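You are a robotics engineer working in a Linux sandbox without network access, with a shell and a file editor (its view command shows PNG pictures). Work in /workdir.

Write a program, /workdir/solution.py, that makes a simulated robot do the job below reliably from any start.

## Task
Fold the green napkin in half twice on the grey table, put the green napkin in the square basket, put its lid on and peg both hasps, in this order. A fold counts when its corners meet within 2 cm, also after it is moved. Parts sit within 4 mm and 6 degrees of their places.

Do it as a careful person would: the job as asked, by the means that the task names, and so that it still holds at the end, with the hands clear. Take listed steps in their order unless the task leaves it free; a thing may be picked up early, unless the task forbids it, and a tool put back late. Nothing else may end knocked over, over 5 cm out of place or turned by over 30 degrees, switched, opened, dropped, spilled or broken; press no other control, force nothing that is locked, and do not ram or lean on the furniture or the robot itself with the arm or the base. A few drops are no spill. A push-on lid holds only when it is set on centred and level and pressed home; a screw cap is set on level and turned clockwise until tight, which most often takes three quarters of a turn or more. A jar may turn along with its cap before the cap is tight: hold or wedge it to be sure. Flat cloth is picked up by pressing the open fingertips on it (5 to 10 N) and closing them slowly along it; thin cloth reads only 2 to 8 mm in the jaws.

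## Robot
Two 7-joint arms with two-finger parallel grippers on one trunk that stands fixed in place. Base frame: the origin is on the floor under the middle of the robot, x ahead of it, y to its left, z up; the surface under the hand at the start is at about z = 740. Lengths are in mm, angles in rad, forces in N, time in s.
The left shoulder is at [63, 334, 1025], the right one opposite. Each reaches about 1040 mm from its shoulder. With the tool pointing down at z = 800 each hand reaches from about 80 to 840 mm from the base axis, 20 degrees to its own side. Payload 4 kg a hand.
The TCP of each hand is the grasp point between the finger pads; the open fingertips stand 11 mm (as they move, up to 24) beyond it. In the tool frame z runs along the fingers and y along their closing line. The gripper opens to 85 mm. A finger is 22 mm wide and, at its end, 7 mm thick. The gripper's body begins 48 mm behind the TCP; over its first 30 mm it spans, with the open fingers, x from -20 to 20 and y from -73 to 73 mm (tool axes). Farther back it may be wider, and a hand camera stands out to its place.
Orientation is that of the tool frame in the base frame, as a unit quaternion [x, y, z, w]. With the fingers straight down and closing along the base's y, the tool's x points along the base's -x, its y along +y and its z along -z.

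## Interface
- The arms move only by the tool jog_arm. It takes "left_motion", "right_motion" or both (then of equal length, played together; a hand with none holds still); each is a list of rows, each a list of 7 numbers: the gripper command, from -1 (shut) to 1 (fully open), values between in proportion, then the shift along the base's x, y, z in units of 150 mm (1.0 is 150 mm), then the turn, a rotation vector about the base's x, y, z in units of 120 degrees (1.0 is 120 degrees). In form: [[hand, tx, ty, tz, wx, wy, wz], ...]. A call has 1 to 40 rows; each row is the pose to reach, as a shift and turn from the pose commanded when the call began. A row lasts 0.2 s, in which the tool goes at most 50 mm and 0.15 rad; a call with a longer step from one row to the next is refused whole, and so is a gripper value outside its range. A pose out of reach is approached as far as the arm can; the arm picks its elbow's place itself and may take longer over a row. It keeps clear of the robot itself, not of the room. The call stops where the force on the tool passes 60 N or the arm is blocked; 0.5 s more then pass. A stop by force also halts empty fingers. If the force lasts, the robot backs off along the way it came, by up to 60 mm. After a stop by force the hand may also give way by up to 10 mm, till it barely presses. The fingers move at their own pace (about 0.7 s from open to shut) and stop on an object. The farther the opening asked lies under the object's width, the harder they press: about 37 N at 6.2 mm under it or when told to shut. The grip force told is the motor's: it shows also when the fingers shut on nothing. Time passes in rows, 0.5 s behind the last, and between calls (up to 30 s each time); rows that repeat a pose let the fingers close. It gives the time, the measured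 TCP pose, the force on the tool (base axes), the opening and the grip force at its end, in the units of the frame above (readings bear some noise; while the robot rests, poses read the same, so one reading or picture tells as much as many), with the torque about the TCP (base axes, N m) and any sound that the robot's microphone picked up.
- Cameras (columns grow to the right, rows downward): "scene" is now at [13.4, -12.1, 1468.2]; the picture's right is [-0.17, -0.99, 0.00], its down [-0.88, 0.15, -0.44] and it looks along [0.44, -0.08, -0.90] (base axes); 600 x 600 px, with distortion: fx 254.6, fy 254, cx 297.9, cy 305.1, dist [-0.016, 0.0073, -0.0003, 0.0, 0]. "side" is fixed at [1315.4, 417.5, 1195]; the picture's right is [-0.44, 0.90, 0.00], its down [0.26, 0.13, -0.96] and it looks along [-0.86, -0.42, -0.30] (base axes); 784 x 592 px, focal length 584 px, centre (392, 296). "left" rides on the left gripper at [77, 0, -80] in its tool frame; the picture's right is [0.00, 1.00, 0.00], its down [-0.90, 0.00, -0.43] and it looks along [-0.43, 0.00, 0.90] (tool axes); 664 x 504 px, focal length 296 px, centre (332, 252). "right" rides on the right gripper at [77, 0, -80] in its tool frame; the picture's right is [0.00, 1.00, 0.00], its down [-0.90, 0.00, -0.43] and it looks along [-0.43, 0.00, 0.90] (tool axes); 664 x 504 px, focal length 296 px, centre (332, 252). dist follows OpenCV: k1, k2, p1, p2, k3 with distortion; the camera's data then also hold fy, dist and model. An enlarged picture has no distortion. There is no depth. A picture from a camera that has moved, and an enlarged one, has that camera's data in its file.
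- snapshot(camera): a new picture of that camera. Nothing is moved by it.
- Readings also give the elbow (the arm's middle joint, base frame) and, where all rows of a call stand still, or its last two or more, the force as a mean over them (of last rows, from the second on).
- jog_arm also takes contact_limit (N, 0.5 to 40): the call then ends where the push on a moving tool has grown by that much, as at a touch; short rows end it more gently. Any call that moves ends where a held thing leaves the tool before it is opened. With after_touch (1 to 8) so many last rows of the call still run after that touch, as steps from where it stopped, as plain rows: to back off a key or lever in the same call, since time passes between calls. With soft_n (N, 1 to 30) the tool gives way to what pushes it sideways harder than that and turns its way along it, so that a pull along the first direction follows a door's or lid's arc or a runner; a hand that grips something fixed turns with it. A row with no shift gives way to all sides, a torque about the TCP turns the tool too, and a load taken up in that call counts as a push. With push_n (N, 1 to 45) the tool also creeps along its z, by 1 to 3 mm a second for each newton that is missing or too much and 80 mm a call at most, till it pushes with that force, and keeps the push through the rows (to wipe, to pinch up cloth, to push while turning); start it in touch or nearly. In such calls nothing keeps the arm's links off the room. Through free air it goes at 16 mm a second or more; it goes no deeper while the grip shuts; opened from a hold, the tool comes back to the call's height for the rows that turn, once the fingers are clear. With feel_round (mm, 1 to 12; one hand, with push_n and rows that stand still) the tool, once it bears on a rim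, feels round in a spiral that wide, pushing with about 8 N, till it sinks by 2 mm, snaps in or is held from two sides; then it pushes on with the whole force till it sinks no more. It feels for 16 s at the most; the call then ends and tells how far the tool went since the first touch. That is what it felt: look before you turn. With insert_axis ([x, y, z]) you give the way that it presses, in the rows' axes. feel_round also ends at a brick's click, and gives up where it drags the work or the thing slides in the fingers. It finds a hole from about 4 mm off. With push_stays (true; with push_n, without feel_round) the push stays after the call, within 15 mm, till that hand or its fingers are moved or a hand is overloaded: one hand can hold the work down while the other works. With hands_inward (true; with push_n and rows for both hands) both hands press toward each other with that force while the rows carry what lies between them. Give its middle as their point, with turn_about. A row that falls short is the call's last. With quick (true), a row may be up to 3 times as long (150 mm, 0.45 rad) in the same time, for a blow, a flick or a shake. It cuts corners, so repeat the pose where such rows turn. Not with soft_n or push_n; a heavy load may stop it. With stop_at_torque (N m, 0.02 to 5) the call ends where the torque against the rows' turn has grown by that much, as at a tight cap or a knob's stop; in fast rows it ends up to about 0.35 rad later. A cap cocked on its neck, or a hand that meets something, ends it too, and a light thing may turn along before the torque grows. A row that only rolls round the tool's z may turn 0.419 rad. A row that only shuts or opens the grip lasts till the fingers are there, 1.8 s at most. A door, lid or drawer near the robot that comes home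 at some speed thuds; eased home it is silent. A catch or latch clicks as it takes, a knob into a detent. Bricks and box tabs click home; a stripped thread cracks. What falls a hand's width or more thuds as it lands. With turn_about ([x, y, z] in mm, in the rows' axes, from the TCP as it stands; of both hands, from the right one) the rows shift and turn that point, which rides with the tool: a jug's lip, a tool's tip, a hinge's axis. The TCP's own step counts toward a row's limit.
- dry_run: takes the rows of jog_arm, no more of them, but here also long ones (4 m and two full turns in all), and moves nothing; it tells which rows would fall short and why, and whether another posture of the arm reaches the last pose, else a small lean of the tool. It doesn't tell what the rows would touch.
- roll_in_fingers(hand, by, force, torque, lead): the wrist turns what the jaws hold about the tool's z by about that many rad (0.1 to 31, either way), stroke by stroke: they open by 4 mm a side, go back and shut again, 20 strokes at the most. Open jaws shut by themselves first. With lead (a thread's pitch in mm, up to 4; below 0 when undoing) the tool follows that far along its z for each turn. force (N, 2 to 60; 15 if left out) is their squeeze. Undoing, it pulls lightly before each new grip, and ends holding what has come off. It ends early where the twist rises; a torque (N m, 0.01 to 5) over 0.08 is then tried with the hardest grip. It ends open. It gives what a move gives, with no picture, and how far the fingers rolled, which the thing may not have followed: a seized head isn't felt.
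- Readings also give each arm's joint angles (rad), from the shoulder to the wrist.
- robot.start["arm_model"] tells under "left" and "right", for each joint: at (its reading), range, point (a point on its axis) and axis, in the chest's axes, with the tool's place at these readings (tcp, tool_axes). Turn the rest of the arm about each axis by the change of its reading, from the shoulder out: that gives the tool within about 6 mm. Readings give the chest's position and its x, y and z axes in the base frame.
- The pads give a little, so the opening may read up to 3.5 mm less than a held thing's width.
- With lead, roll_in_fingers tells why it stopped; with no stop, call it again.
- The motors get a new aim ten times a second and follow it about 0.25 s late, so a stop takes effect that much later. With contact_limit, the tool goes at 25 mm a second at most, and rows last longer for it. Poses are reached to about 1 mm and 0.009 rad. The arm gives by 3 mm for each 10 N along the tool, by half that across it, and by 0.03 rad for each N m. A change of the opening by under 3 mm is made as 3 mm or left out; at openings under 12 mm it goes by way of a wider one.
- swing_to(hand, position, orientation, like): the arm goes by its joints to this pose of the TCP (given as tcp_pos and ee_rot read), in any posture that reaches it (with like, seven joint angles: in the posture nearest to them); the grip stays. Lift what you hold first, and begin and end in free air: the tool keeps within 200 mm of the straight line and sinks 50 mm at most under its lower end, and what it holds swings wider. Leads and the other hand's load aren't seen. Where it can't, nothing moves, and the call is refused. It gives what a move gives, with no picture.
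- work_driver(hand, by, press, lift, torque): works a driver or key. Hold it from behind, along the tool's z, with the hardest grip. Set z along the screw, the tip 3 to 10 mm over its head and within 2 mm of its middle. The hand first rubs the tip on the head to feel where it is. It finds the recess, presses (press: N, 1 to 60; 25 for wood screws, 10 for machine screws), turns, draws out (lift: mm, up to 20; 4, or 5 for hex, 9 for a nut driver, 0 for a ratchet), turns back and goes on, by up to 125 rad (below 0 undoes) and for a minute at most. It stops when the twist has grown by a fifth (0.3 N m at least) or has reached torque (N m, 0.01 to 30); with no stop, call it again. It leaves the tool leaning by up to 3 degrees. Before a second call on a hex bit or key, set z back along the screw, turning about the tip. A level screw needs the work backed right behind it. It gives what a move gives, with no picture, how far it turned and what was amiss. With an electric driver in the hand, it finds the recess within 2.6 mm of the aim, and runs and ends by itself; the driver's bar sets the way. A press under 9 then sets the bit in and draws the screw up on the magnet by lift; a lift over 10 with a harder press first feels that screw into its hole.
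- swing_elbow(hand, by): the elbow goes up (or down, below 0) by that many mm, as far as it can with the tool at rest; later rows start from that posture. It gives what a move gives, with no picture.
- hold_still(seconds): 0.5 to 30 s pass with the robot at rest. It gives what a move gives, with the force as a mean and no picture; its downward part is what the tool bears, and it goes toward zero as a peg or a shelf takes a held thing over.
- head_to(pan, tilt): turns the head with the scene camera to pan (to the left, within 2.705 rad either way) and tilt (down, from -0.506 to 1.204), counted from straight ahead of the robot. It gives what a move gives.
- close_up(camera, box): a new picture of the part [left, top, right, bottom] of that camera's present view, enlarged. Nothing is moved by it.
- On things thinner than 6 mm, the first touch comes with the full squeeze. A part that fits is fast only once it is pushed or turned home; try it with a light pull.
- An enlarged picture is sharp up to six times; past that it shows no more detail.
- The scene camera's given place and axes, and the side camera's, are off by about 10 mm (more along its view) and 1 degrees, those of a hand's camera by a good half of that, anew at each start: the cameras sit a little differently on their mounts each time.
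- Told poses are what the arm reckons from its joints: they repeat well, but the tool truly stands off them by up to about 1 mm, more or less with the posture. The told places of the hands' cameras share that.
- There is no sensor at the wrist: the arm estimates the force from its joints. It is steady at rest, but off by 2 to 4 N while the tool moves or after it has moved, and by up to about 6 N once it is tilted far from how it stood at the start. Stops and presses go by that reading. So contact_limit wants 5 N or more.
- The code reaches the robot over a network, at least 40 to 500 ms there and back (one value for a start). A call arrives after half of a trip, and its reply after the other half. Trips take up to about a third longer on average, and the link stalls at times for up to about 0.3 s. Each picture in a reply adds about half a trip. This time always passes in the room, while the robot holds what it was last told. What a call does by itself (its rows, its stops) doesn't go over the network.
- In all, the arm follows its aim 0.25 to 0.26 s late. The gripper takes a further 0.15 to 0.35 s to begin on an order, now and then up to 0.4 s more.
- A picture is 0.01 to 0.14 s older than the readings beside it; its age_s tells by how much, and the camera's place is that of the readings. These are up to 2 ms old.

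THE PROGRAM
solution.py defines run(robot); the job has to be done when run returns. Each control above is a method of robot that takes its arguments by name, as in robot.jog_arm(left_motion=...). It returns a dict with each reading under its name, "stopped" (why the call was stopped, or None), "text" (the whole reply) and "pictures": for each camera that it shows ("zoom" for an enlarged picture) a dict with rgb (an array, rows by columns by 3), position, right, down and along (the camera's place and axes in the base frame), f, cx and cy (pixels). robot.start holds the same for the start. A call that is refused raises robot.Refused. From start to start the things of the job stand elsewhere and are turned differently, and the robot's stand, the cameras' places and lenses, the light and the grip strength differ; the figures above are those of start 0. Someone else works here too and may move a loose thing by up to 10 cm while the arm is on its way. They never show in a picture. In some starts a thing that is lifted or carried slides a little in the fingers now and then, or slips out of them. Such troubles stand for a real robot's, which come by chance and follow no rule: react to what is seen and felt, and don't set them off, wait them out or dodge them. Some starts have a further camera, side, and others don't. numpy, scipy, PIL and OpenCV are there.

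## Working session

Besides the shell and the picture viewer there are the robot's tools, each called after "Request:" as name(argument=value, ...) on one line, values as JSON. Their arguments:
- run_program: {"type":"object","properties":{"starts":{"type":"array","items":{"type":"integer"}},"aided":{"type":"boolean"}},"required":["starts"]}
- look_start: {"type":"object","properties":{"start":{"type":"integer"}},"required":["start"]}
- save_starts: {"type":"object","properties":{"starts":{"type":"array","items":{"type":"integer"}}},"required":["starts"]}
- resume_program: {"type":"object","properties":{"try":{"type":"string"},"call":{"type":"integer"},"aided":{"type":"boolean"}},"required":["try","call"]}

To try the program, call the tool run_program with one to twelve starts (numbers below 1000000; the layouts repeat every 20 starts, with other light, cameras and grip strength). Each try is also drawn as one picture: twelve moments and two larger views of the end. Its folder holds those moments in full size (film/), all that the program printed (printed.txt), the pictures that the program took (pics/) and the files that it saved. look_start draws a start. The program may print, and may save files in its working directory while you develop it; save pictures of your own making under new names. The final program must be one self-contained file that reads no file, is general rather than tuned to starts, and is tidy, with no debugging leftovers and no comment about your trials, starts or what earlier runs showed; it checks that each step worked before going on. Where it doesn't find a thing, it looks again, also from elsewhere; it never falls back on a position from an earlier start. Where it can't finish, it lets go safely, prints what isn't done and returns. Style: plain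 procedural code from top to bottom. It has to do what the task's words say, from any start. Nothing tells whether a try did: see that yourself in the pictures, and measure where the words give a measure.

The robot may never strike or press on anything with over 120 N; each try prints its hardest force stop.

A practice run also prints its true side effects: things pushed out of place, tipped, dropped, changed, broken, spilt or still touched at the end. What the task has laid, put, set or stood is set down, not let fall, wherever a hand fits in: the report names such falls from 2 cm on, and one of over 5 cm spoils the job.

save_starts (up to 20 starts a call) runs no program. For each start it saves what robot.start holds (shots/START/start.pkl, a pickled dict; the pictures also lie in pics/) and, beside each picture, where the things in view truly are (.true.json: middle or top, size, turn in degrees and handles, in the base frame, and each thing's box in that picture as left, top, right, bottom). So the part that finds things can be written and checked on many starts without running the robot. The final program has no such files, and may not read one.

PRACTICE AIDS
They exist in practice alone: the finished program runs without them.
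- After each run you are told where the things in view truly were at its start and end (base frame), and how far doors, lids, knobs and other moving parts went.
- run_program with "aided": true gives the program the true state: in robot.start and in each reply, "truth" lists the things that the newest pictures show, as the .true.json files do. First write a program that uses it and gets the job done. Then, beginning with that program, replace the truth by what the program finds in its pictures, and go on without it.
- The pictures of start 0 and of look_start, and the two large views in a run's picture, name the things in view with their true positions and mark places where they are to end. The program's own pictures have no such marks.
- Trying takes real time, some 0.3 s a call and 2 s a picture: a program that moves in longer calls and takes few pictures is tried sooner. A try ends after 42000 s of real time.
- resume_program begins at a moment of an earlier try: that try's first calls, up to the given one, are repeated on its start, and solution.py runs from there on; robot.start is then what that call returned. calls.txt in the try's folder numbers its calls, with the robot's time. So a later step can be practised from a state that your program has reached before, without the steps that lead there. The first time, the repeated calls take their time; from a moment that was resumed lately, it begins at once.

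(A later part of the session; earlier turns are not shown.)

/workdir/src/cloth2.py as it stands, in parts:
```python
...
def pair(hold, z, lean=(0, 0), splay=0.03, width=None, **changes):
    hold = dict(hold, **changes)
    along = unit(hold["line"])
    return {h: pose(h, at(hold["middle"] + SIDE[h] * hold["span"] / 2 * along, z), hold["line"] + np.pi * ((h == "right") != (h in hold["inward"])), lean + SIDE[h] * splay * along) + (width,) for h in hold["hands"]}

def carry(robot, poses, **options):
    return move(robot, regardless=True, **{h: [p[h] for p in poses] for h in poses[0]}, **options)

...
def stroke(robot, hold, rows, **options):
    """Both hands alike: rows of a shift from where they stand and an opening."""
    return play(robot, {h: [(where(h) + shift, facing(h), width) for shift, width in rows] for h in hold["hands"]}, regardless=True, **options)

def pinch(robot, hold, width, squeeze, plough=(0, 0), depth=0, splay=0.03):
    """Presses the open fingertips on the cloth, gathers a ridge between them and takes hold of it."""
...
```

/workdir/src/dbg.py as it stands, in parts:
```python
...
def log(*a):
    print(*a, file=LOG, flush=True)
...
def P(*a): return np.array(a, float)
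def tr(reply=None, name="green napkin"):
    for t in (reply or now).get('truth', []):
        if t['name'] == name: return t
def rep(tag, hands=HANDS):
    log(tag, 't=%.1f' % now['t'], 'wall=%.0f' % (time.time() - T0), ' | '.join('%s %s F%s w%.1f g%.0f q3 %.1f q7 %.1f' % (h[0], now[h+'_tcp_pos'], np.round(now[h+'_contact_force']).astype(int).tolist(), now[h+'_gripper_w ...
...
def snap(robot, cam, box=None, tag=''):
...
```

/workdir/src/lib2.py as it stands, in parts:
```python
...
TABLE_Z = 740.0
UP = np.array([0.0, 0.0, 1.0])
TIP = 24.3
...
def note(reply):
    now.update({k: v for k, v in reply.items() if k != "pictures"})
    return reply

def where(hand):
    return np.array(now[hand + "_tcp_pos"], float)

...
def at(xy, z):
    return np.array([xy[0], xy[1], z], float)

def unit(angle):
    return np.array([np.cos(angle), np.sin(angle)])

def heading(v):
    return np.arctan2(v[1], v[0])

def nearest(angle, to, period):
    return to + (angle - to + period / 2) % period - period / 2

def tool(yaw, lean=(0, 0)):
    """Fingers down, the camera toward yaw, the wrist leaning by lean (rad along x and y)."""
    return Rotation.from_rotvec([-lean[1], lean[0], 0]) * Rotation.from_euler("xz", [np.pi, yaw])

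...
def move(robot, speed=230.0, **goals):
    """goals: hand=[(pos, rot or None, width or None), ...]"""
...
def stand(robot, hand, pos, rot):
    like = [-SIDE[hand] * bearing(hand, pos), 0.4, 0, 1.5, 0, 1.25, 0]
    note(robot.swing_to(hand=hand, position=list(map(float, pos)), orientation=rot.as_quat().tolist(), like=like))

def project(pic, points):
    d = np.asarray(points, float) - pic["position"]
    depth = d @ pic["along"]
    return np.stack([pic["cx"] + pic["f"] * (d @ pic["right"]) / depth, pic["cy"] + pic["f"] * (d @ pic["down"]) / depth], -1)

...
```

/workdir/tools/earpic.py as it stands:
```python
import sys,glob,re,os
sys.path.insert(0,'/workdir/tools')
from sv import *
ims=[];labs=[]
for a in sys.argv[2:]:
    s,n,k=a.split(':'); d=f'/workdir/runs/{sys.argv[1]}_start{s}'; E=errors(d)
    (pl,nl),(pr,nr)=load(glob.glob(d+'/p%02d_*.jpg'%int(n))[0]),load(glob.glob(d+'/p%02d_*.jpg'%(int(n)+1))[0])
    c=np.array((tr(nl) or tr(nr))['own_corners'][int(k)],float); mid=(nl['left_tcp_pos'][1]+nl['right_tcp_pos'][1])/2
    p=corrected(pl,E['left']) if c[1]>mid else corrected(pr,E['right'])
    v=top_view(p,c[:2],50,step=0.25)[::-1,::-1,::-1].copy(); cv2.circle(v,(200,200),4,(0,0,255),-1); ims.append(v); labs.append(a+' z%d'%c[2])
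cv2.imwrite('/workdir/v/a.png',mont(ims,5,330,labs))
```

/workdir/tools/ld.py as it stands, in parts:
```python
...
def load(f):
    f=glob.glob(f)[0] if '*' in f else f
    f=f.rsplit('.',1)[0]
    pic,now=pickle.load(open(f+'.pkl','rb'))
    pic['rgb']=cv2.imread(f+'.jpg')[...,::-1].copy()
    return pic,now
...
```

View /workdir/v/a.png

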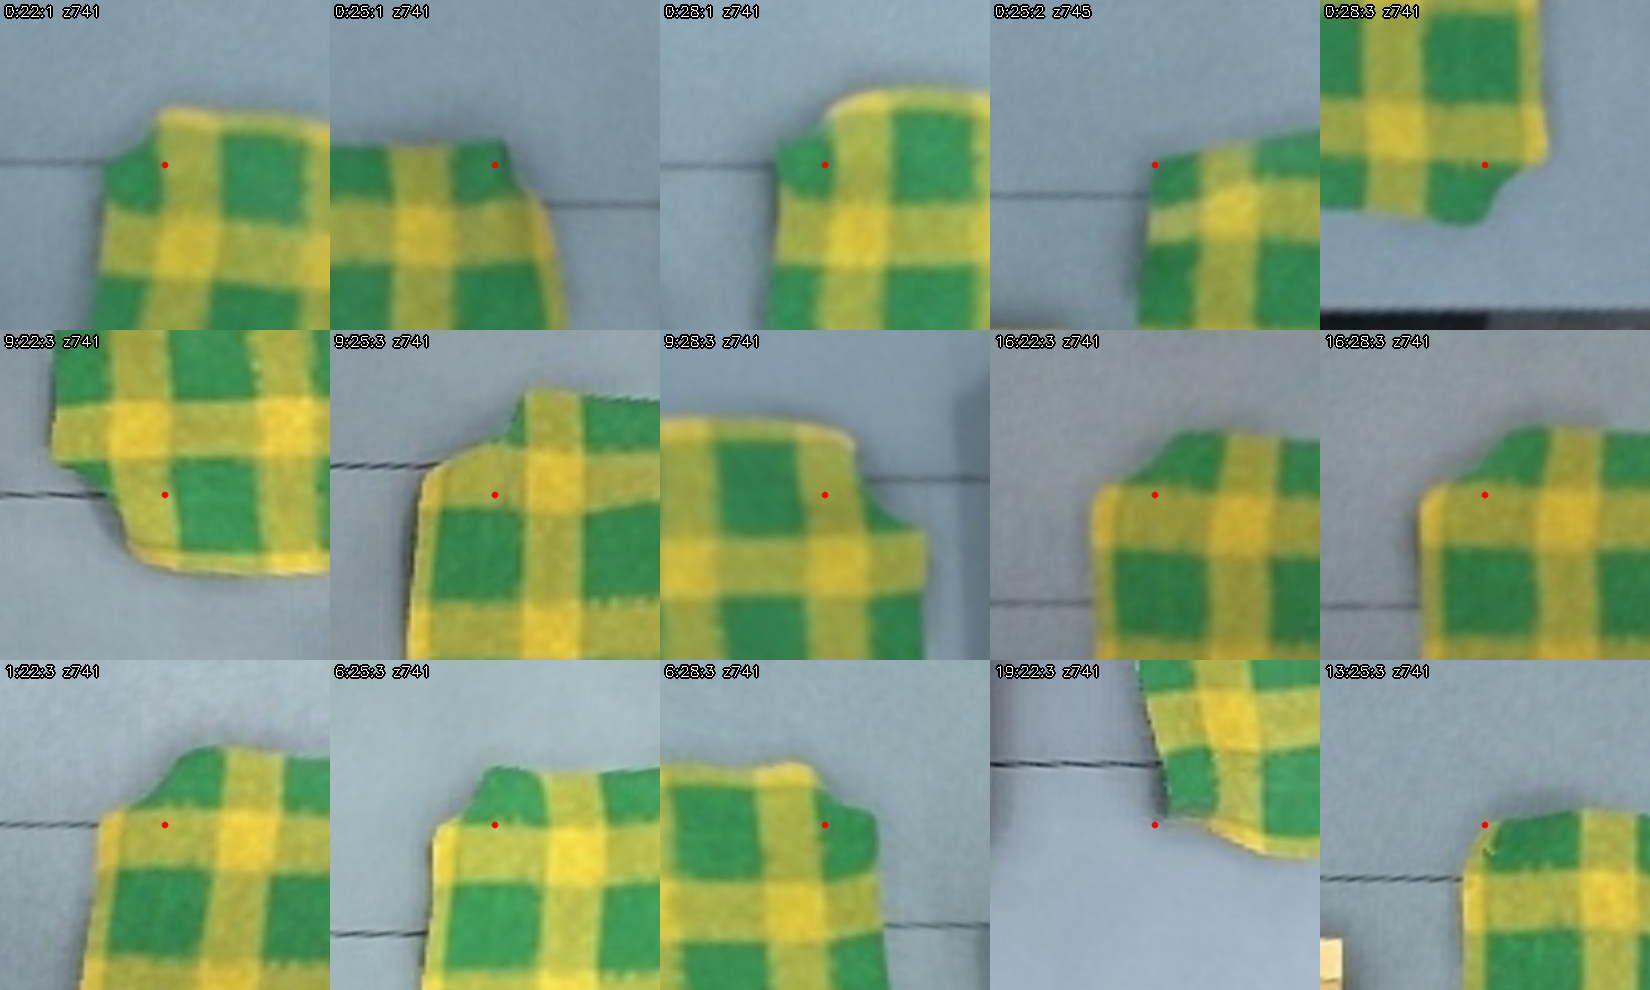

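```bash
cd /workdir && for s in 9 16 1 6 0 13 19; do echo == $s; grep -E "taut|^## survey" runs/022_start$s/log.txt | cut -c1-130; done; python3 -c "
import pickle
S=pickle.load(open('shots/0/start.pkl','rb')); print(S['text'][:1500]); print(S.keys())"; cat shots/0/pics/000_scene.true.json | head -c 1500
```

```text
== 9
## survey 0 t=44 [[525, 31, 741], [459, -59, 749], [600, -146, 741], [663, 107, 741]] open 0.34 top 801.0 dist [112, 158, 166, 192
    p15_scene_taut [[289, 175, 794], [219, -1, 835], [288, -124, 1084], [269, 184, 1082]] 0.12 1116.0
## survey 1 t=76 [[400, 199, 744], [412, 11, 742], [689, -132, 744], [717, 203, 741]] open 0.68 top 774.0 dist [188, 312, 317, 336
    p18_scene_taut [[774, -125, 1079], [798, -81, 809], [769, 253, 845], [778, 205, 1085]] 0.1 1121.0
## survey 2 t=111 [[311, -123, 741], [642, -83, 741], [600, 271, 741], [311, 194, 741]] open 0.89 top 758.0 dist [299, 317, 333, 3
    p21_scene_taut [[276, -125, 796], [281, -119, 1083], [289, 237, 1097], [286, 193, 815]] 0.06 1114.0
## survey 3 t=139 [[374, -126, 743], [717, -109, 741], [718, 232, 741], [398, 193, 741]] open 0.92 top 756.0 dist [320, 322, 341, 
    p24_scene_taut [[780, 230, 1081], [780, -128, 1080], [781, -126, 798], [780, 195, 827]] 0.07 1116.0
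## survey 4 t=180 [[301, 227, 742], [307, -124, 742], [654, -132, 741], [624, 195, 741]] open 0.98 top 752.0 dist [325, 328, 347, 
    p27_scene_taut [[777, 229, 797], [778, 234, 1081], [774, -125, 1081], [773, -89, 819]] 0.07 1116.0
## survey 5 t=214 [[656, 230, 743], [311, 226, 741], [307, -118, 741], [630, -89, 741]] open 0.94 top 757.0 dist [320, 324, 344, 3
== 16
## survey 0 t=42 [[494, 115, 741], [430, 27, 762], [590, -33, 741], [565, 187, 741]] open 0.31 top 807.0 dist [101, 111, 172, 176,
    p15_scene_taut [[282, 225, 874], [260, 36, 812], [251, 4, 1074], [249, 291, 1081]] 0.11 1139.0
## survey 1 t=77 [[449, 233, 741], [389, 40, 742], [673, -20, 745], [687, 275, 741]] open 0.66 top 788.0 dist [202, 242, 290, 295,
    p18_scene_taut [[780, 234, 802], [778, 286, 1077], [778, 3, 1059], [798, -26, 844]] 0.11 1118.0
## survey 2 t=114 [[634, 249, 746], [293, 282, 741], [297, -4, 741], [570, -69, 741]] open 0.87 top 770.0 dist [281, 286, 324, 343
    p21_scene_taut [[769, 310, 1089], [777, -47, 1077], [792, -35, 807], [768, 283, 811]] 0.07 1115.0
## survey 3 t=148 [[290, 309, 741], [271, -43, 741], [620, -48, 747], [617, 281, 741]] open 0.97 top 752.0 dist [328, 329, 349, 35
    p24_scene_taut [[794, 280, 800], [778, 316, 1078], [780, -35, 1066], [782, -49, 839]] 0.08 1116.0
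## survey 4 t=179 [[616, 293, 745], [283, 309, 741], [254, -31, 743], [585, -40, 741]] open 0.96 top 756.0 dist [331, 333, 334, 34
    p27_scene_taut [[778, 307, 1081], [775, -47, 1075], [784, -39, 805], [778, 281, 809]] 0.07 1115.0
## survey 5 t=213 [[292, 303, 742], [289, -47, 741], [630, -45, 745], [618, 286, 741]] open 0.96 top 753.0 dist [326, 331, 341, 35
== 1
## survey 0 t=46 [[541, 78, 741], [473, -6, 773], [640, -43, 741], [623, 178, 741]] open 0.3 top 802.0 dist [113, 129, 156, 174, 2
    p15_scene_taut [[311, 260, 881], [276, -23, 809], [273, -110, 1114], [287, 216, 1029]] 0.11 1124.0
## survey 1 t=82 [[515, 238, 741], [400, -21, 742], [691, -109, 754], [662, 217, 745]] open 0.67 top 773.0 dist [149, 283, 304, 32
    p18_scene_taut [[783, 227, 793], [779, 242, 1079], [781, -113, 1064], [770, -90, 828]] 0.11 1113.0
## survey 2 t=119 [[646, 199, 746], [305, 225, 741], [308, -118, 741], [577, -108, 741]] open 0.87 top 760.0 dist [269, 315, 342, 
    p21_scene_taut [[776, 243, 1082], [774, -111, 1074], [790, -91, 796], [771, 214, 815]] 0.09 1115.0
## survey 3 t=154 [[309, 236, 742], [307, -107, 741], [659, -105, 741], [635, 216, 741]] open 0.96 top 751.0 dist [322, 327, 343, 
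    p24_scene_taut [[793, 228, 797], [778, 252, 1077], [778, -104, 1076], [777, -92, 836]] 0.09 1113.0
## survey 4 t=191 [[654, 233, 743], [310, 248, 741], [325, -103, 741], [615, -93, 741]] open 0.93 top 759.0 dist [290, 328, 344, 3
== 6
## survey 0 t=39 [[432, -29, 741], [350, -119, 741], [485, -195, 741], [565, 42, 741]] open 0.35 top 799.0 dist [122, 151, 155, 17
    p15_scene_taut [[224, 125, 845], [221, -29, 818], [282, -140, 1095], [270, 151, 1072]] 0.13 1125.0
## survey 1 t=69 [[426, 180, 744], [409, -17, 741], [687, -147, 741], [719, 145, 741]] open 0.61 top 776.0 dist [198, 294, 295, 30
    p18_scene_taut [[769, -142, 1064], [808, -85, 831], [793, 257, 884], [781, 175, 1024]] 0.11 1116.0
## survey 2 t=103 [[264, -133, 744], [595, -73, 741], [528, 241, 752], [344, 179, 742]] open 0.77 top 765.0 dist [194, 321, 322, 3
    p21_scene_taut [[255, -115, 795], [281, -117, 1085], [287, 228, 1102], [310, 177, 823]] 0.12 1116.0
## survey 3 t=128 [[371, -125, 744], [718, -107, 741], [697, 232, 742], [439, 159, 741]] open 0.82 top 770.0 dist [268, 292, 340, 
    p24_scene_taut [[778, 208, 1081], [779, -149, 1083], [794, -152, 801], [773, 178, 810]] 0.07 1118.0
## survey 4 t=162 [[293, 201, 742], [290, -144, 741], [634, -152, 747], [617, 174, 741]] open 0.96 top 752.0 dist [325, 326, 344, 
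    p27_scene_taut [[781, 204, 799], [779, 210, 1077], [772, -147, 1082], [792, -130, 815]] 0.08 1117.0
## survey 5 t=199 [[622, 223, 743], [273, 204, 741], [291, -149, 741], [615, -114, 741]] open 0.98 top 751.0 dist [326, 337, 350, 
== 0
## survey 0 t=40 [[519, -17, 741], [460, -105, 741], [591, -159, 741], [664, 84, 741]] open 0.33 top 807.0 dist [106, 142, 159, 17
    p15_scene_taut [[307, 146, 833], [253, -92, 801], [297, -156, 1097], [270, 152, 1098]] 0.11 1123.0
## survey 1 t=65 [[458, 165, 741], [411, -87, 741], [704, -166, 741], [704, 139, 741]] open 0.74 top 772.0 dist [247, 256, 303, 30
    p18_scene_taut [[770, 264, 896], [773, 185, 1070], [782, -145, 1091], [771, -59, 837]] 0.1 1131.0
## survey 2 t=106 [[546, 275, 754], [307, 154, 741], [344, -143, 741], [611, -53, 741]] open 0.78 top 773.0 dist [268, 282, 299, 3
    p21_scene_taut [[784, -156, 819], [789, 178, 806], [774, 165, 1074], [788, -118, 1071]] 0.1 1115.0
## survey 3 t=141 [[626, -164, 741], [633, 170, 741], [340, 201, 741], [299, -110, 741]] open 0.94 top 758.0 dist [295, 314, 331, 
    p24_scene_taut [[776, -139, 1079], [778, -117, 814], [784, 205, 807], [776, 209, 1087]] 0.08 1117.0
## survey 4 t=172 [[312, -137, 741], [647, -111, 741], [643, 211, 745], [329, 202, 741]] open 0.94 top 756.0 dist [314, 322, 336, 
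    p27_scene_taut [[780, -154, 799], [769, 175, 818], [776, 193, 1083], [784, -147, 1090]] 0.07 1115.0
## survey 5 t=203 [[659, -155, 745], [634, 179, 741], [312, 188, 745], [325, -140, 741]] open 0.96 top 751.0 dist [322, 328, 334, 
== 13
## survey 0 t=47 [[506, 38, 741], [433, -15, 741], [618, -83, 741], [617, 119, 741]] open 0.34 top 799.0 dist [90, 137, 165, 197, 
    p15_scene_taut [[288, 214, 850], [256, -21, 806], [306, -93, 1113], [270, 181, 1035]] 0.15 1125.0
## survey 1 t=79 [[435, 266, 744], [376, -26, 741], [701, -136, 741], [649, 187, 741]] open 0.82 top 772.0 dist [228, 298, 327, 34
    p18_scene_taut [[800, 243, 822], [762, 240, 1087], [768, -110, 1085], [764, -73, 827]] 0.09 1117.0
## survey 2 t=118 [[611, 274, 743], [292, 222, 741], [309, -106, 741], [621, -59, 741]] open 0.88 top 770.0 dist [316, 323, 328, 3
    p21_scene_taut [[282, 234, 1087], [282, 221, 798], [280, -122, 798], [280, -119, 1105]] 0.06 1117.0
## survey 3 t=146 [[728, 233, 742], [375, 217, 741], [385, -130, 741], [732, -118, 741]] open 0.99 top 750.0 dist [347, 347, 351, 
    p24_scene_taut [[773, 239, 1083], [778, -118, 1079], [787, -111, 796], [791, 225, 801]] 0.07 1116.0
## survey 4 t=183 [[308, 235, 743], [310, -115, 741], [653, -116, 741], [651, 228, 741]] open 0.96 top 754.0 dist [343, 343, 344, 
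    p27_scene_taut [[789, 231, 797], [776, 241, 1079], [778, -117, 1080], [784, -112, 809]] 0.09 1115.0
## survey 5 t=222 [[651, 234, 744], [304, 235, 741], [310, -113, 741], [646, -114, 741]] open 0.95 top 754.0 dist [336, 347, 348, 
== 19
## survey 0 t=45 [[529, -41, 741], [466, -95, 741], [631, -156, 741], [656, 64, 741]] open 0.35 top 792.0 dist [83, 154, 165, 176,
    p15_scene_taut [[285, 21, 798], [279, -207, 808], [301, -241, 1082], [280, 45, 1111]] 0.12 1117.0
## survey 1 t=78 [[366, 31, 741], [414, -204, 749], [699, -284, 741], [698, 30, 744]] open 0.71 top 775.0 dist [240, 296, 314, 332
    p18_scene_taut [[779, -261, 1083], [807, -253, 805], [772, 92, 804], [780, 61, 1097]] 0.09 1114.0
## survey 2 t=115 [[311, -256, 741], [650, -254, 741], [649, 103, 741], [339, 69, 741]] open 0.96 top 758.0 dist [312, 326, 339, 3
    p21_scene_taut [[268, -274, 795], [282, -277, 1083], [280, 81, 1087], [280, 66, 809]] 0.04 1116.0
## survey 3 t=146 [[378, -283, 743], [731, -275, 741], [720, 81, 741], [381, 64, 741]] open 0.99 top 755.0 dist [339, 347, 353, 35
t: 0.0
left_tcp_pos: [375.7, 18.2, 1059.4]
left_ee_rot: [0.001, 1.0, 0.0, 0.0]
left_contact_force: [0.7, -0.2, 0.5]
left_wrist_torque: [0.02, 0.09, -0.01]
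left_gripper_width: 85.1
left_grasp_force: 0.1
left_joint angles: [0.7, 0.328, -0.108, 1.419, 0.035, 1.396, 2.334]
left_elbow: [167.0, 247.0, 1423.1]
right_tcp_pos: [412.6, -354.5, 1079.2]
right_ee_rot: [0.001, 1.0, 0.0, 0.001]
right_contact_force: [0.0, 0.0, -0.1]
right_wrist_torque: [0.02, 0.02, 0.02]
right_gripper_width: 85.1
right_grasp_force: 0.0
right_joint angles: [1.995, -0.661, 1.314, 1.669, 0.641, 1.648, 2.454]
right_elbow: [173.0, -557.0, 1361.1]
chest position: [0.0, 0.1, 1024.7]
chest axes: [[1.0, -0.0002, 0.0], [0.0002, 1.0, 0.0], [0.0, 0.0, 1.0]]
head pan, tilt: [-0.173, 1.114]
dict_keys(['stopped', 'text', 't', 'left_tcp_pos', 'left_ee_rot', 'left_contact_force', 'left_wrist_torque', 'left_gripper_width', 'left_grasp_force', 'left_joint angles', 'left_elbow', 'right_tcp_pos', 'right_ee_rot', 'right_contact_force', 'right_wrist_torque', 'right_gripper_width', 'right_grasp_force', 'right_joint angles', 'right_elbow', 'chest position', 'chest axes', 'head pan, tilt', 'pictures', 'arm_model'])
{"time_s": 0.0, "things": [{"name": "green napkin", "centre": [549.0, -29.0, 759.0], "corners": [[681.0, 85.0, 741.0], [661.0, 101.0, 741.0], [452.0, -64.0, 754.0], [576.0, -165.0, 741.0]], "top_z": 807.0, "own_corners": [[519.0, -17.0, 741.0], [460.0, -105.0, 741.0], [591.0, -159.0, 741.0], [664.0, 84.0, 741.0]], "lies_open": 0.33, "box": [241, 234, 315, 285]}, {"name": "grey table", "top": [635.0, -140.0, 740.0], "size": [1340.0, 690.0], "yaw": -90.0}, {"name": "square basket", "top": [550.0, -334.0, 745.0], "size": [224.0, 224.0], "yaw": -77.0}, {"name": "plaited basket", "centre": [550.0, -334.0, 770.0], "size": [236.0, 304.0, 60.0], "yaw": -77.0, "tilt": 0, "foot_top_z": [740.0, 800.0], "box": [319, 209, 414, 289]}, {"name": "plaited lid", "centre": [472.0, 316.0,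 759.0], "size": [236.0, 304.0, 38.0], "yaw": -21.0, "tilt": 0, "foot_top_z": [740.0, 778.0], "box": [130, 259, 225, 334]}, {"name": "basket peg", "centre": [317.0, -258.0, 760.0], "size": [23.0, 23.0, 40.0], "yaw": -106.0, "tilt": 0, "foot_top_z": [740.0, 780.0], "box": [356, 304, 365, 314]}, {"name": "basket peg", "centre": [328.0, -425.0, 760.0], "size": [23.0, 23.0, 40.0], "yaw": -88.0, "tilt": 0, "foot_top_z": [740.0, 780.0], "box": [404, 294, 414, 304]}, {"name": "folded blue t-shirt", "centre": [481.0, -605.0, 771.0], "size": [189.0, 229.0, 21.0], "yaw": -89.0, "tilt": 0, "foot_top_z": [761.0, 782.0], "box": [410, 228, 479, 282]}, {"name": "folded blue t-shirt", "centre": [480.0, -613.0, 750.0], "size": [
```

```bash
cd /workdir && python3 tools/earpic.py 022 1:13:3 1:16:3 1:19:3 1:22:3 1:25:3  6:13:3 6:16:3 6:19:3 6:22:3 6:25:3 9:13:3 9:16:3 9:19:3 9:22:3 9:25:3 16:13:3 16:16:3 16:19:3 16:22:3 16:25:3 13:13:3 13:16:3 13:19:3 13:22:3 13:25:3 0:13:1 0:16:1 0:19:1 0:22:1 0:25:1
```

```text
(no output)
```

View /workdir/v/a.png

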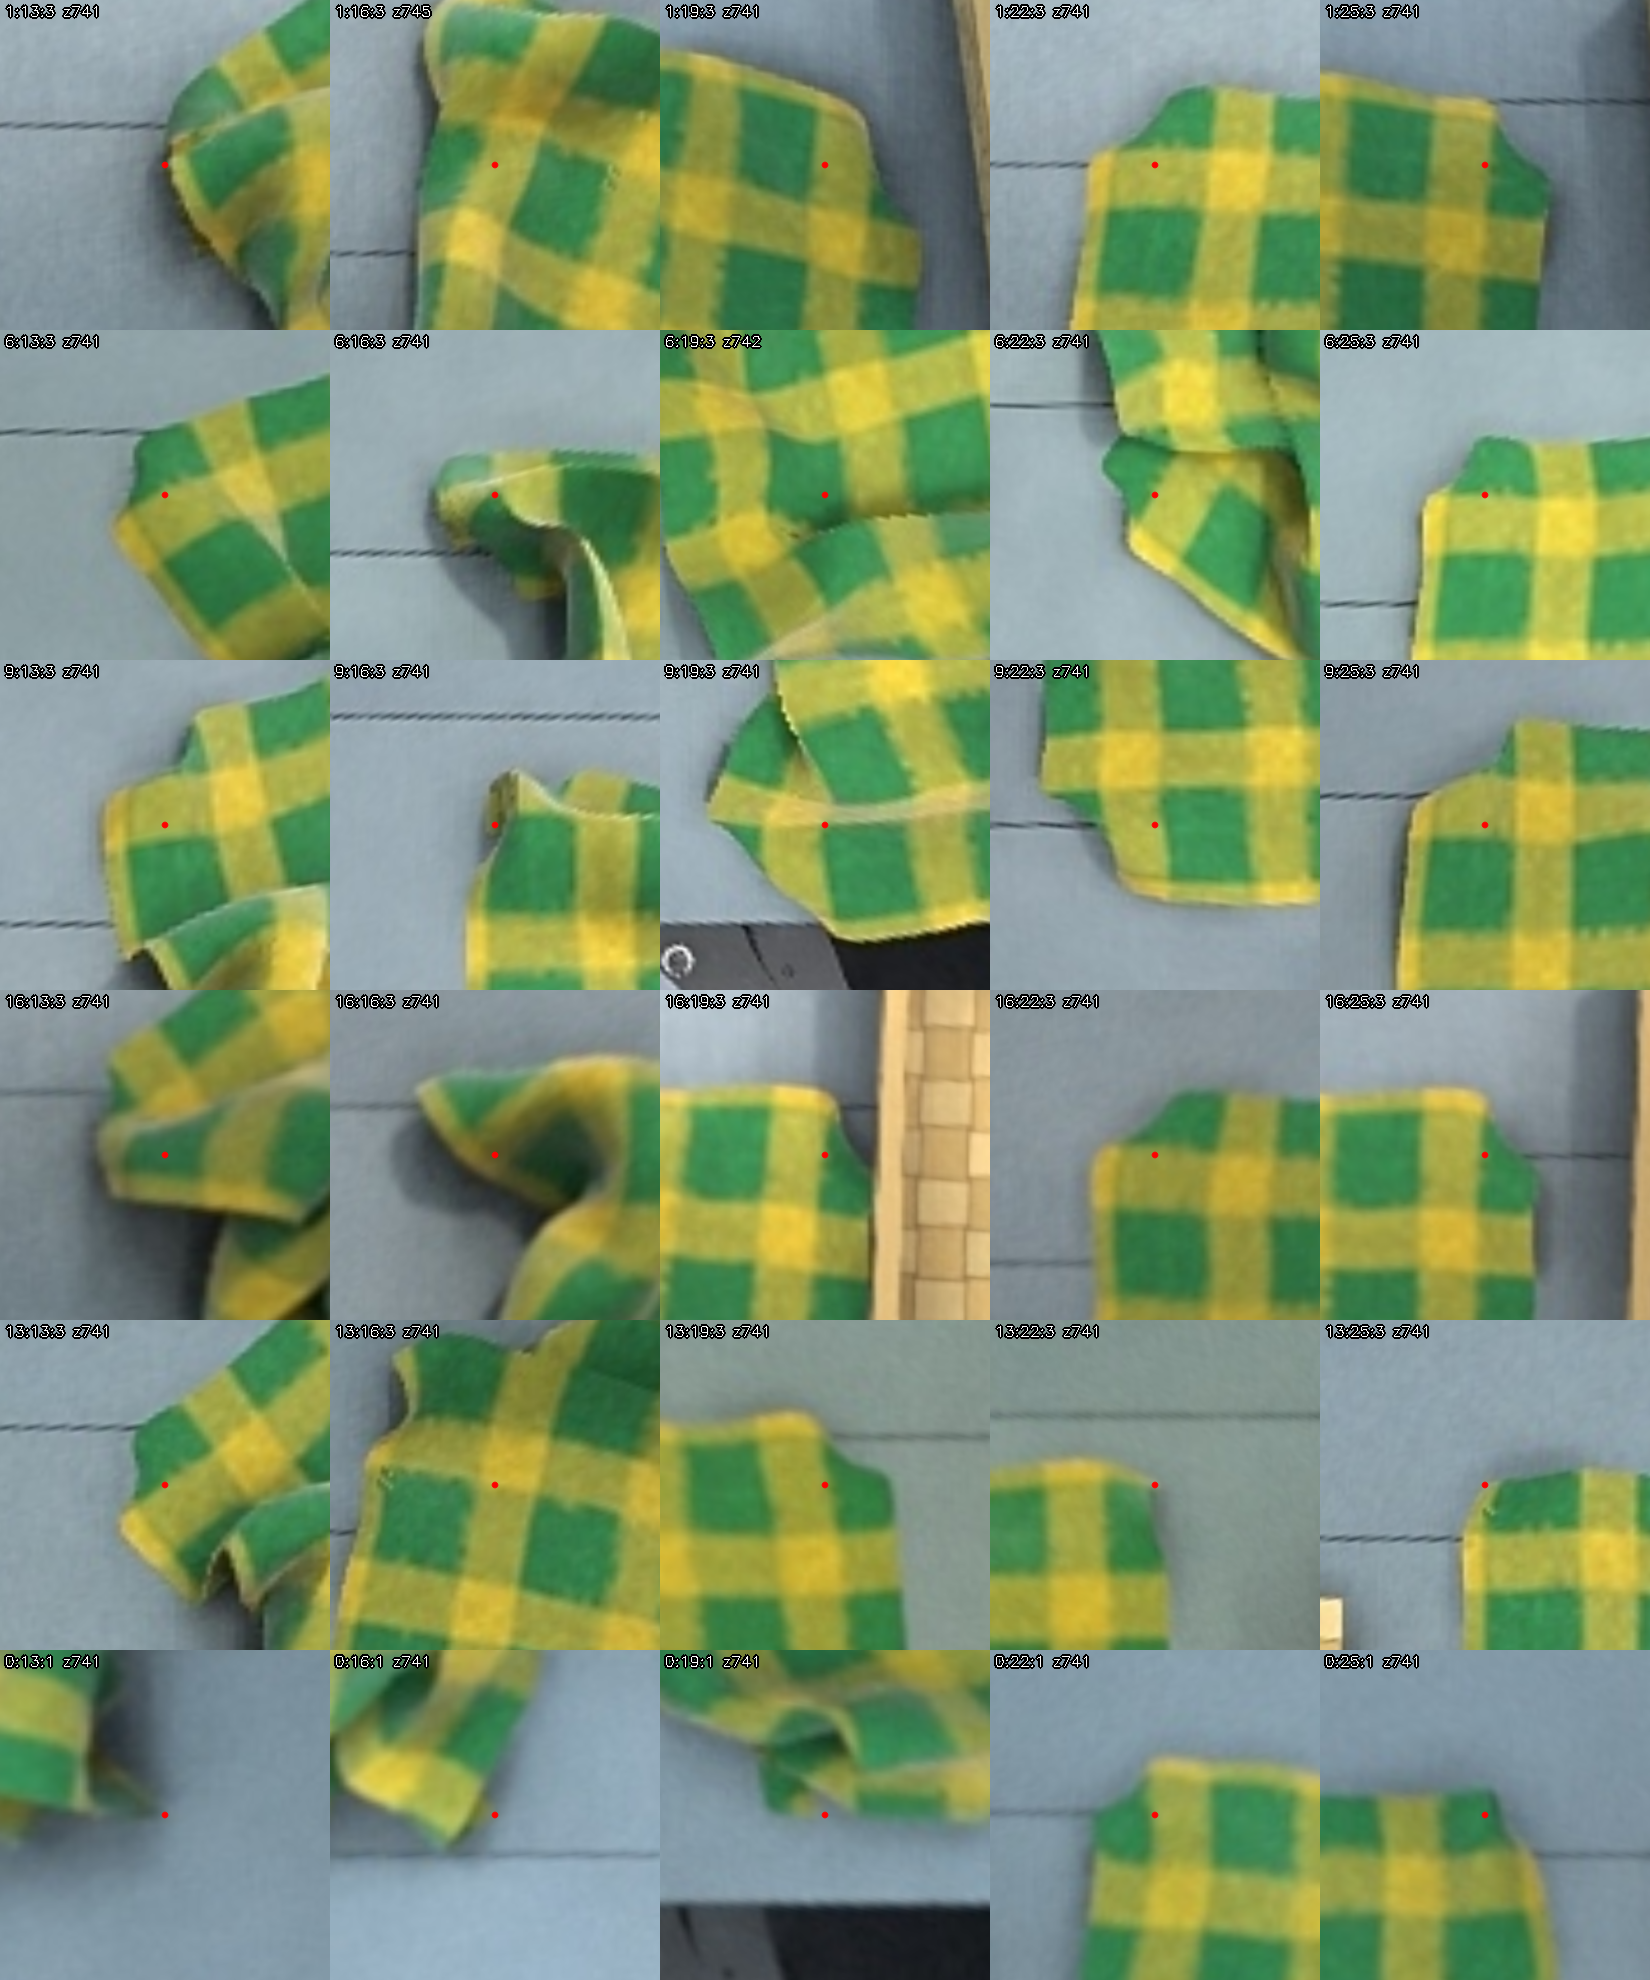

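Request:
save_starts(starts=[26,46,66,86,29,49,69,89,33,53])

```text
shots/26: start.pkl, pics/000_scene.true.json, pics/000_right.true.json, pics/000_left.true.json, pics/000_side.true.json
shots/46: start.pkl, pics/000_scene.true.json, pics/000_right.true.json, pics/000_left.true.json, pics/000_side.true.json
shots/66: start.pkl, pics/000_scene.true.json, pics/000_right.true.json, pics/000_left.true.json, pics/000_side.true.json
shots/86: start.pkl, pics/000_scene.true.json, pics/000_right.true.json, pics/000_left.true.json, pics/000_side.true.json
shots/29: start.pkl, pics/000_scene.true.json, pics/000_right.true.json, pics/000_left.true.json, pics/000_side.true.json
shots/49: start.pkl, pics/000_scene.true.json, pics/000_right.true.json, pics/000_left.true.json, pics/000_side.true.json
shots/69: start.pkl, pics/000_scene.true.json, pics/000_right.true.json, pics/000_left.true.json, pics/000_side.true.json
shots/89: start.pkl, pics/000_scene.true.json, pics/000_right.true.json, pics/000_left.true.json, pics/000_side.true.json
shots/33: start.pkl, pics/000_scene.true.json, pics/000_right.true.json, pics/000_left.true.json, pics/000_side.true.json
shots/53: start.pkl, pics/000_scene.true.json, pics/000_right.true.json, pics/000_left.true.json, pics/000_side.true.json
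```

```bash
cd /workdir && python3 - <<'E'
import pickle,json
for k in (6,26,46,66,86,9,29,49,69,89,13,33,53):
    S=pickle.load(open(f'shots/{k}/start.pkl','rb')); T=json.load(open(f'shots/{k}/pics/000_scene.true.json'))['things']
    print(k,S['pictures']['scene']['position'],S['pictures']['scene']['f'],S['right_tcp_pos'],T[0]['own_corners'],T[0]['lies_open'], T[4]['centre'])
E
```

```text
6 [  17.7  -14.3 1477.1] 255.9 [480.3, -517.8, 1078.5] [[432.0, -29.0, 741.0], [350.0, -119.0, 741.0], [485.0, -195.0, 741.0], [565.0, 42.0, 741.0]] 0.35 [436.0, 302.0, 759.0]
26 [   9.4  -12.1 1469.7] 297.4 [483.3, -404.1, 1052.9] [[432.0, -29.0, 741.0], [350.0, -119.0, 741.0], [485.0, -195.0, 741.0], [565.0, 41.0, 741.0]] 0.35 [436.0, 302.0, 759.0]
46 [  12.4  -15.6 1472.7] 304.6 [415.5, -351.7, 1077.8] [[432.0, -29.0, 741.0], [350.0, -119.0, 741.0], [485.0, -195.0, 741.0], [565.0, 41.0, 741.0]] 0.35 [436.0, 302.0, 759.0]
66 [  15.6  -16.8 1475.7] 257.2 [469.0, -428.0, 992.9] [[432.0, -29.0, 741.0], [350.0, -119.0, 741.0], [485.0, -195.0, 741.0], [565.0, 41.0, 741.0]] 0.35 [436.0, 302.0, 759.0]
86 [  19.5  -17.2 1479.5] 248.3 [451.4, -434.9, 1066.9] [[432.0, -29.0, 741.0], [350.0, -119.0, 741.0], [485.0, -195.0, 741.0], [565.0, 42.0, 741.0]] 0.35 [436.0, 302.0, 759.0]
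9 [  22.4   -9.6 1481.1] 260.8 [419.7, -345.3, 1086.7] [[525.0, 31.0, 741.0], [459.0, -59.0, 749.0], [600.0, -146.0, 741.0], [663.0, 107.0, 741.0]] 0.34 [487.0, 410.0, 759.0]
29 [  19.6  -10.7 1478.5] 306.2 [466.3, -281.0, 1046.4] [[525.0, 31.0, 741.0], [459.0, -59.0, 749.0], [600.0, -146.0, 741.0], [663.0, 107.0, 741.0]] 0.34 [487.0, 410.0, 759.0]
49 [  18.1   -8.5 1476.7] 256.4 [430.3, -332.0, 1077.8] [[525.0, 31.0, 741.0], [459.0, -59.0, 749.0], [600.0, -146.0, 741.0], [663.0, 107.0, 741.0]] 0.34 [487.0, 410.0, 759.0]
69 [  24.6   -7.1 1483.3] 248.3 [471.6, -413.1, 1056.5] [[525.0, 32.0, 741.0], [459.0, -59.0, 749.0], [600.0, -146.0, 741.0], [663.0, 107.0, 741.0]] 0.34 [487.0, 410.0, 759.0]
89 [  24.9   -9.1 1483.8] 307.7 [465.4, -281.4, 1070.5] [[525.0, 31.0, 741.0], [459.0, -59.0, 749.0], [600.0, -146.0, 741.0], [663.0, 107.0, 741.0]] 0.34 [487.0, 410.0, 759.0]
13 [  15.4   -9.  1474.2] 254.9 [471.5, -344.3, 1054.1] [[506.0, 38.0, 741.0], [433.0, -15.0, 741.0], [618.0, -83.0, 741.0], [617.0, 119.0, 741.0]] 0.34 [496.0, 360.0, 759.0]
33 [  20.7  -11.3 1479.6] 260.2 [432.5, -329.0, 1053.2] [[506.0, 38.0, 741.0], [433.0, -15.0, 741.0], [618.0, -83.0, 741.0], [617.0, 119.0, 741.0]] 0.34 [496.0, 360.0, 759.0]
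53 [  35.   -10.4 1497.5] 239.6 [467.4, -277.3, 1015.5] [[506.0, 38.0, 741.0], [433.0, -15.0, 741.0], [618.0, -83.0, 741.0], [617.0, 119.0, 741.0]] 0.34 [496.0, 360.0, 759.0]
```

```bash
cd /workdir && python3 - <<'E'
import pickle
keys={k:[round(v) for v in pickle.load(open(f'shots/{k}/start.pkl','rb'))['right_tcp_pos']] for k in (6,26,46,66,86,9,29,49,69,89,13,33,53)}
open('src/exp11.py','w').write('KEYS = %r\n'%keys+'''
DIAG = {6: (-0.31, -0.95), 9: (-0.53, -0.85), 13: (-0.1, -0.99)}
def c3(): return P(*tr()['own_corners'][3][:2])
def look(robot, tag, c):
    move(robot, left=[(at(where('left'), 860), None, 60), (at(c - 77 * unit(0.3), 870), tool(0.3), 60)]); snap(robot, 'left', tag=tag)
    return c3()
def shut_at(robot, p, yaw, width=0):
    shorter = 57.15 - np.sqrt(57.15 ** 2 - max(0, width / 2 - 5) ** 2)
    move(robot, left=[(at(p, 830), tool(yaw), width), (None,), (None,), (at(p, TABLE_Z + TIP + 6 - shorter),)])
ONE = dict(hands=('left',))
def run(robot):
    note(robot.start)
    k = min(KEYS, key=lambda k: np.abs(where('right') - KEYS[k]).sum()); d = P(*DIAG[k % 20]); log('start', k)
    c = c3()
    stand(robot, 'right', P(480, -400, 1090), tool(0, (-0.2, 0))); stand(robot, 'left', P(480, 200, 1050), tool(0))
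    along = nearest(heading(d) + np.pi / 2, 0, np.pi); across = nearest(heading(d), -1.2, np.pi)
    c = look(robot, 'first', c)
    for what, arg in PLAN[k]:
        if what == 'drag':
            shut_at(robot, c + (7 - arg) * d, along)
            stroke(robot, ONE, [(0 * UP, 0)] * 4 + [(at(d * s, 0), 0) for s in range(3, 25, 3)], push_n=6); rep('dragged', ['left'])
        if what == 'out':
            shut_at(robot, c + (7 - arg) * d, along)
            stroke(robot, ONE, [(0 * UP, 0)] * 4 + [(at(-d * s, 0), 0) for s in range(3, 25, 3)], push_n=6); rep('dragged', ['left'])
        if what == 'cut':
            shut_at(robot, c + arg * d, along, 50)
            stroke(robot, ONE, [(0 * UP, w) for w in (50, 50, 50, 50, 43, 36, 29, 22, 14, 14, 14)], push_n=8); snap(robot, 'left', tag='mid')
            stroke(robot, ONE, [(0 * UP, w) for w in (14, 14, 23, 32, 41, 50, 50)], push_n=6)
        if what in ('across', 'along', 'edge1', 'edge2'):
            yaw = dict(across=across, along=along, edge1=along + np.pi / 4, edge2=along - np.pi / 4)[what]
            hold = dict(middle=c + arg * d, span=0, line=yaw, inward=(), hands=('left',))
            pinch(robot, hold, 50, 0, splay=0); snap(robot, 'left', tag='mid')
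            carry(robot, [pair(hold, 790), pair(hold, 745)])
            stroke(robot, ONE, [(0 * UP, w) for w in (0, 0, 0, 14, 23, 32, 41, 50, 50)], push_n=6)
        if what == 'brush':
            hold = dict(middle=c + arg * d, span=0, line=along, inward=(), hands=('left',))
            pinch(robot, hold, 44, 0, splay=0); snap(robot, 'left', tag='mid')
            m = hold['middle']
            carry(robot, [pair(hold, 800, middle=m - 40 * d), pair(hold, 760, middle=m - 30 * d), pair(hold, 748, middle=m - 15 * d), pair(hold, 745, middle=m + 20 * d)], speed=80)
            stroke(robot, ONE, [(0 * UP, w) for w in (0, 0, 0, 14, 23, 32, 41, 50, 50)], push_n=6)
        if what == 'look':
            e1 = unit(heading(d) + np.pi / 4)
            hold = dict(middle=c + 75 * e1 + 8 * unit(heading(d) - np.pi / 4), span=0, line=heading(e1) + np.pi / 2, inward=(), hands=('left',))
            pinch(robot, hold, 50, 0, splay=0)
            carry(robot, [pair(hold, 1010, middle=P(500, 60))]); snap(robot, 'scene')
            for yaw in (0, 1.0, 2.0, -1.0, -2.0):
                move(robot, left=[(None, tool(hold['line'] + yaw))]); snap(robot, 'scene')
                q = P(*tr()['own_corners'][3])
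                rot = tool(np.pi / 2, (0, -1.35))
                cam = q - 190 * rot.apply([-0.43, 0, 0.9]) + P(0, 0, -45)
                if yaw == 0: stand(robot, 'right', P(500, -250, 1000), rot)
                move(robot, right=[(cam - rot.apply([77, 0, -80]), rot, 85)])
                pic = snap(robot, 'right', tag='hang'); u, v = project(pic, q)
                snap(robot, 'right', box=[int(u - 80), int(v - 70), int(u + 80), int(v + 70)], tag='zoom')
            return
        c = look(robot, '%s%d' % (what, arg), c)
PLAN = {6: [('look', 0)], 9: [('look', 0)], 13: [('look', 0)],
  26: [('drag', 2), ('drag', -4), ('drag', 8), ('out', 8)], 29: [('drag', 2), ('drag', -4), ('drag', 10), ('out', 10)],
  46: [('cut', 5), ('cut', -5), ('along', 20), ('along', 10)], 49: [('cut', 0), ('cut', -8), ('along', 15), ('along', 5)],
  66: [('across', 0), ('across', 8), ('brush', 25), ('brush', 35)], 69: [('across', 0), ('across', -8), ('brush', 20), ('brush', 30)],
  86: [('edge1', 15), ('edge2', 15), ('edge1', 5), ('edge2', 5)], 89: [('edge1', 10), ('edge2', 10), ('edge1', 0), ('edge2', 0)],
  33: [('brush', 20), ('edge1', 10), ('edge2', 10), ('across', 0)]}
''')
E
cat src/lib2.py src/dbg.py src/cloth2.py src/exp11.py > solution.py; python3 -c "
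import ast;ast.parse(open('solution.py').read())"
```

```text
(no output)
```

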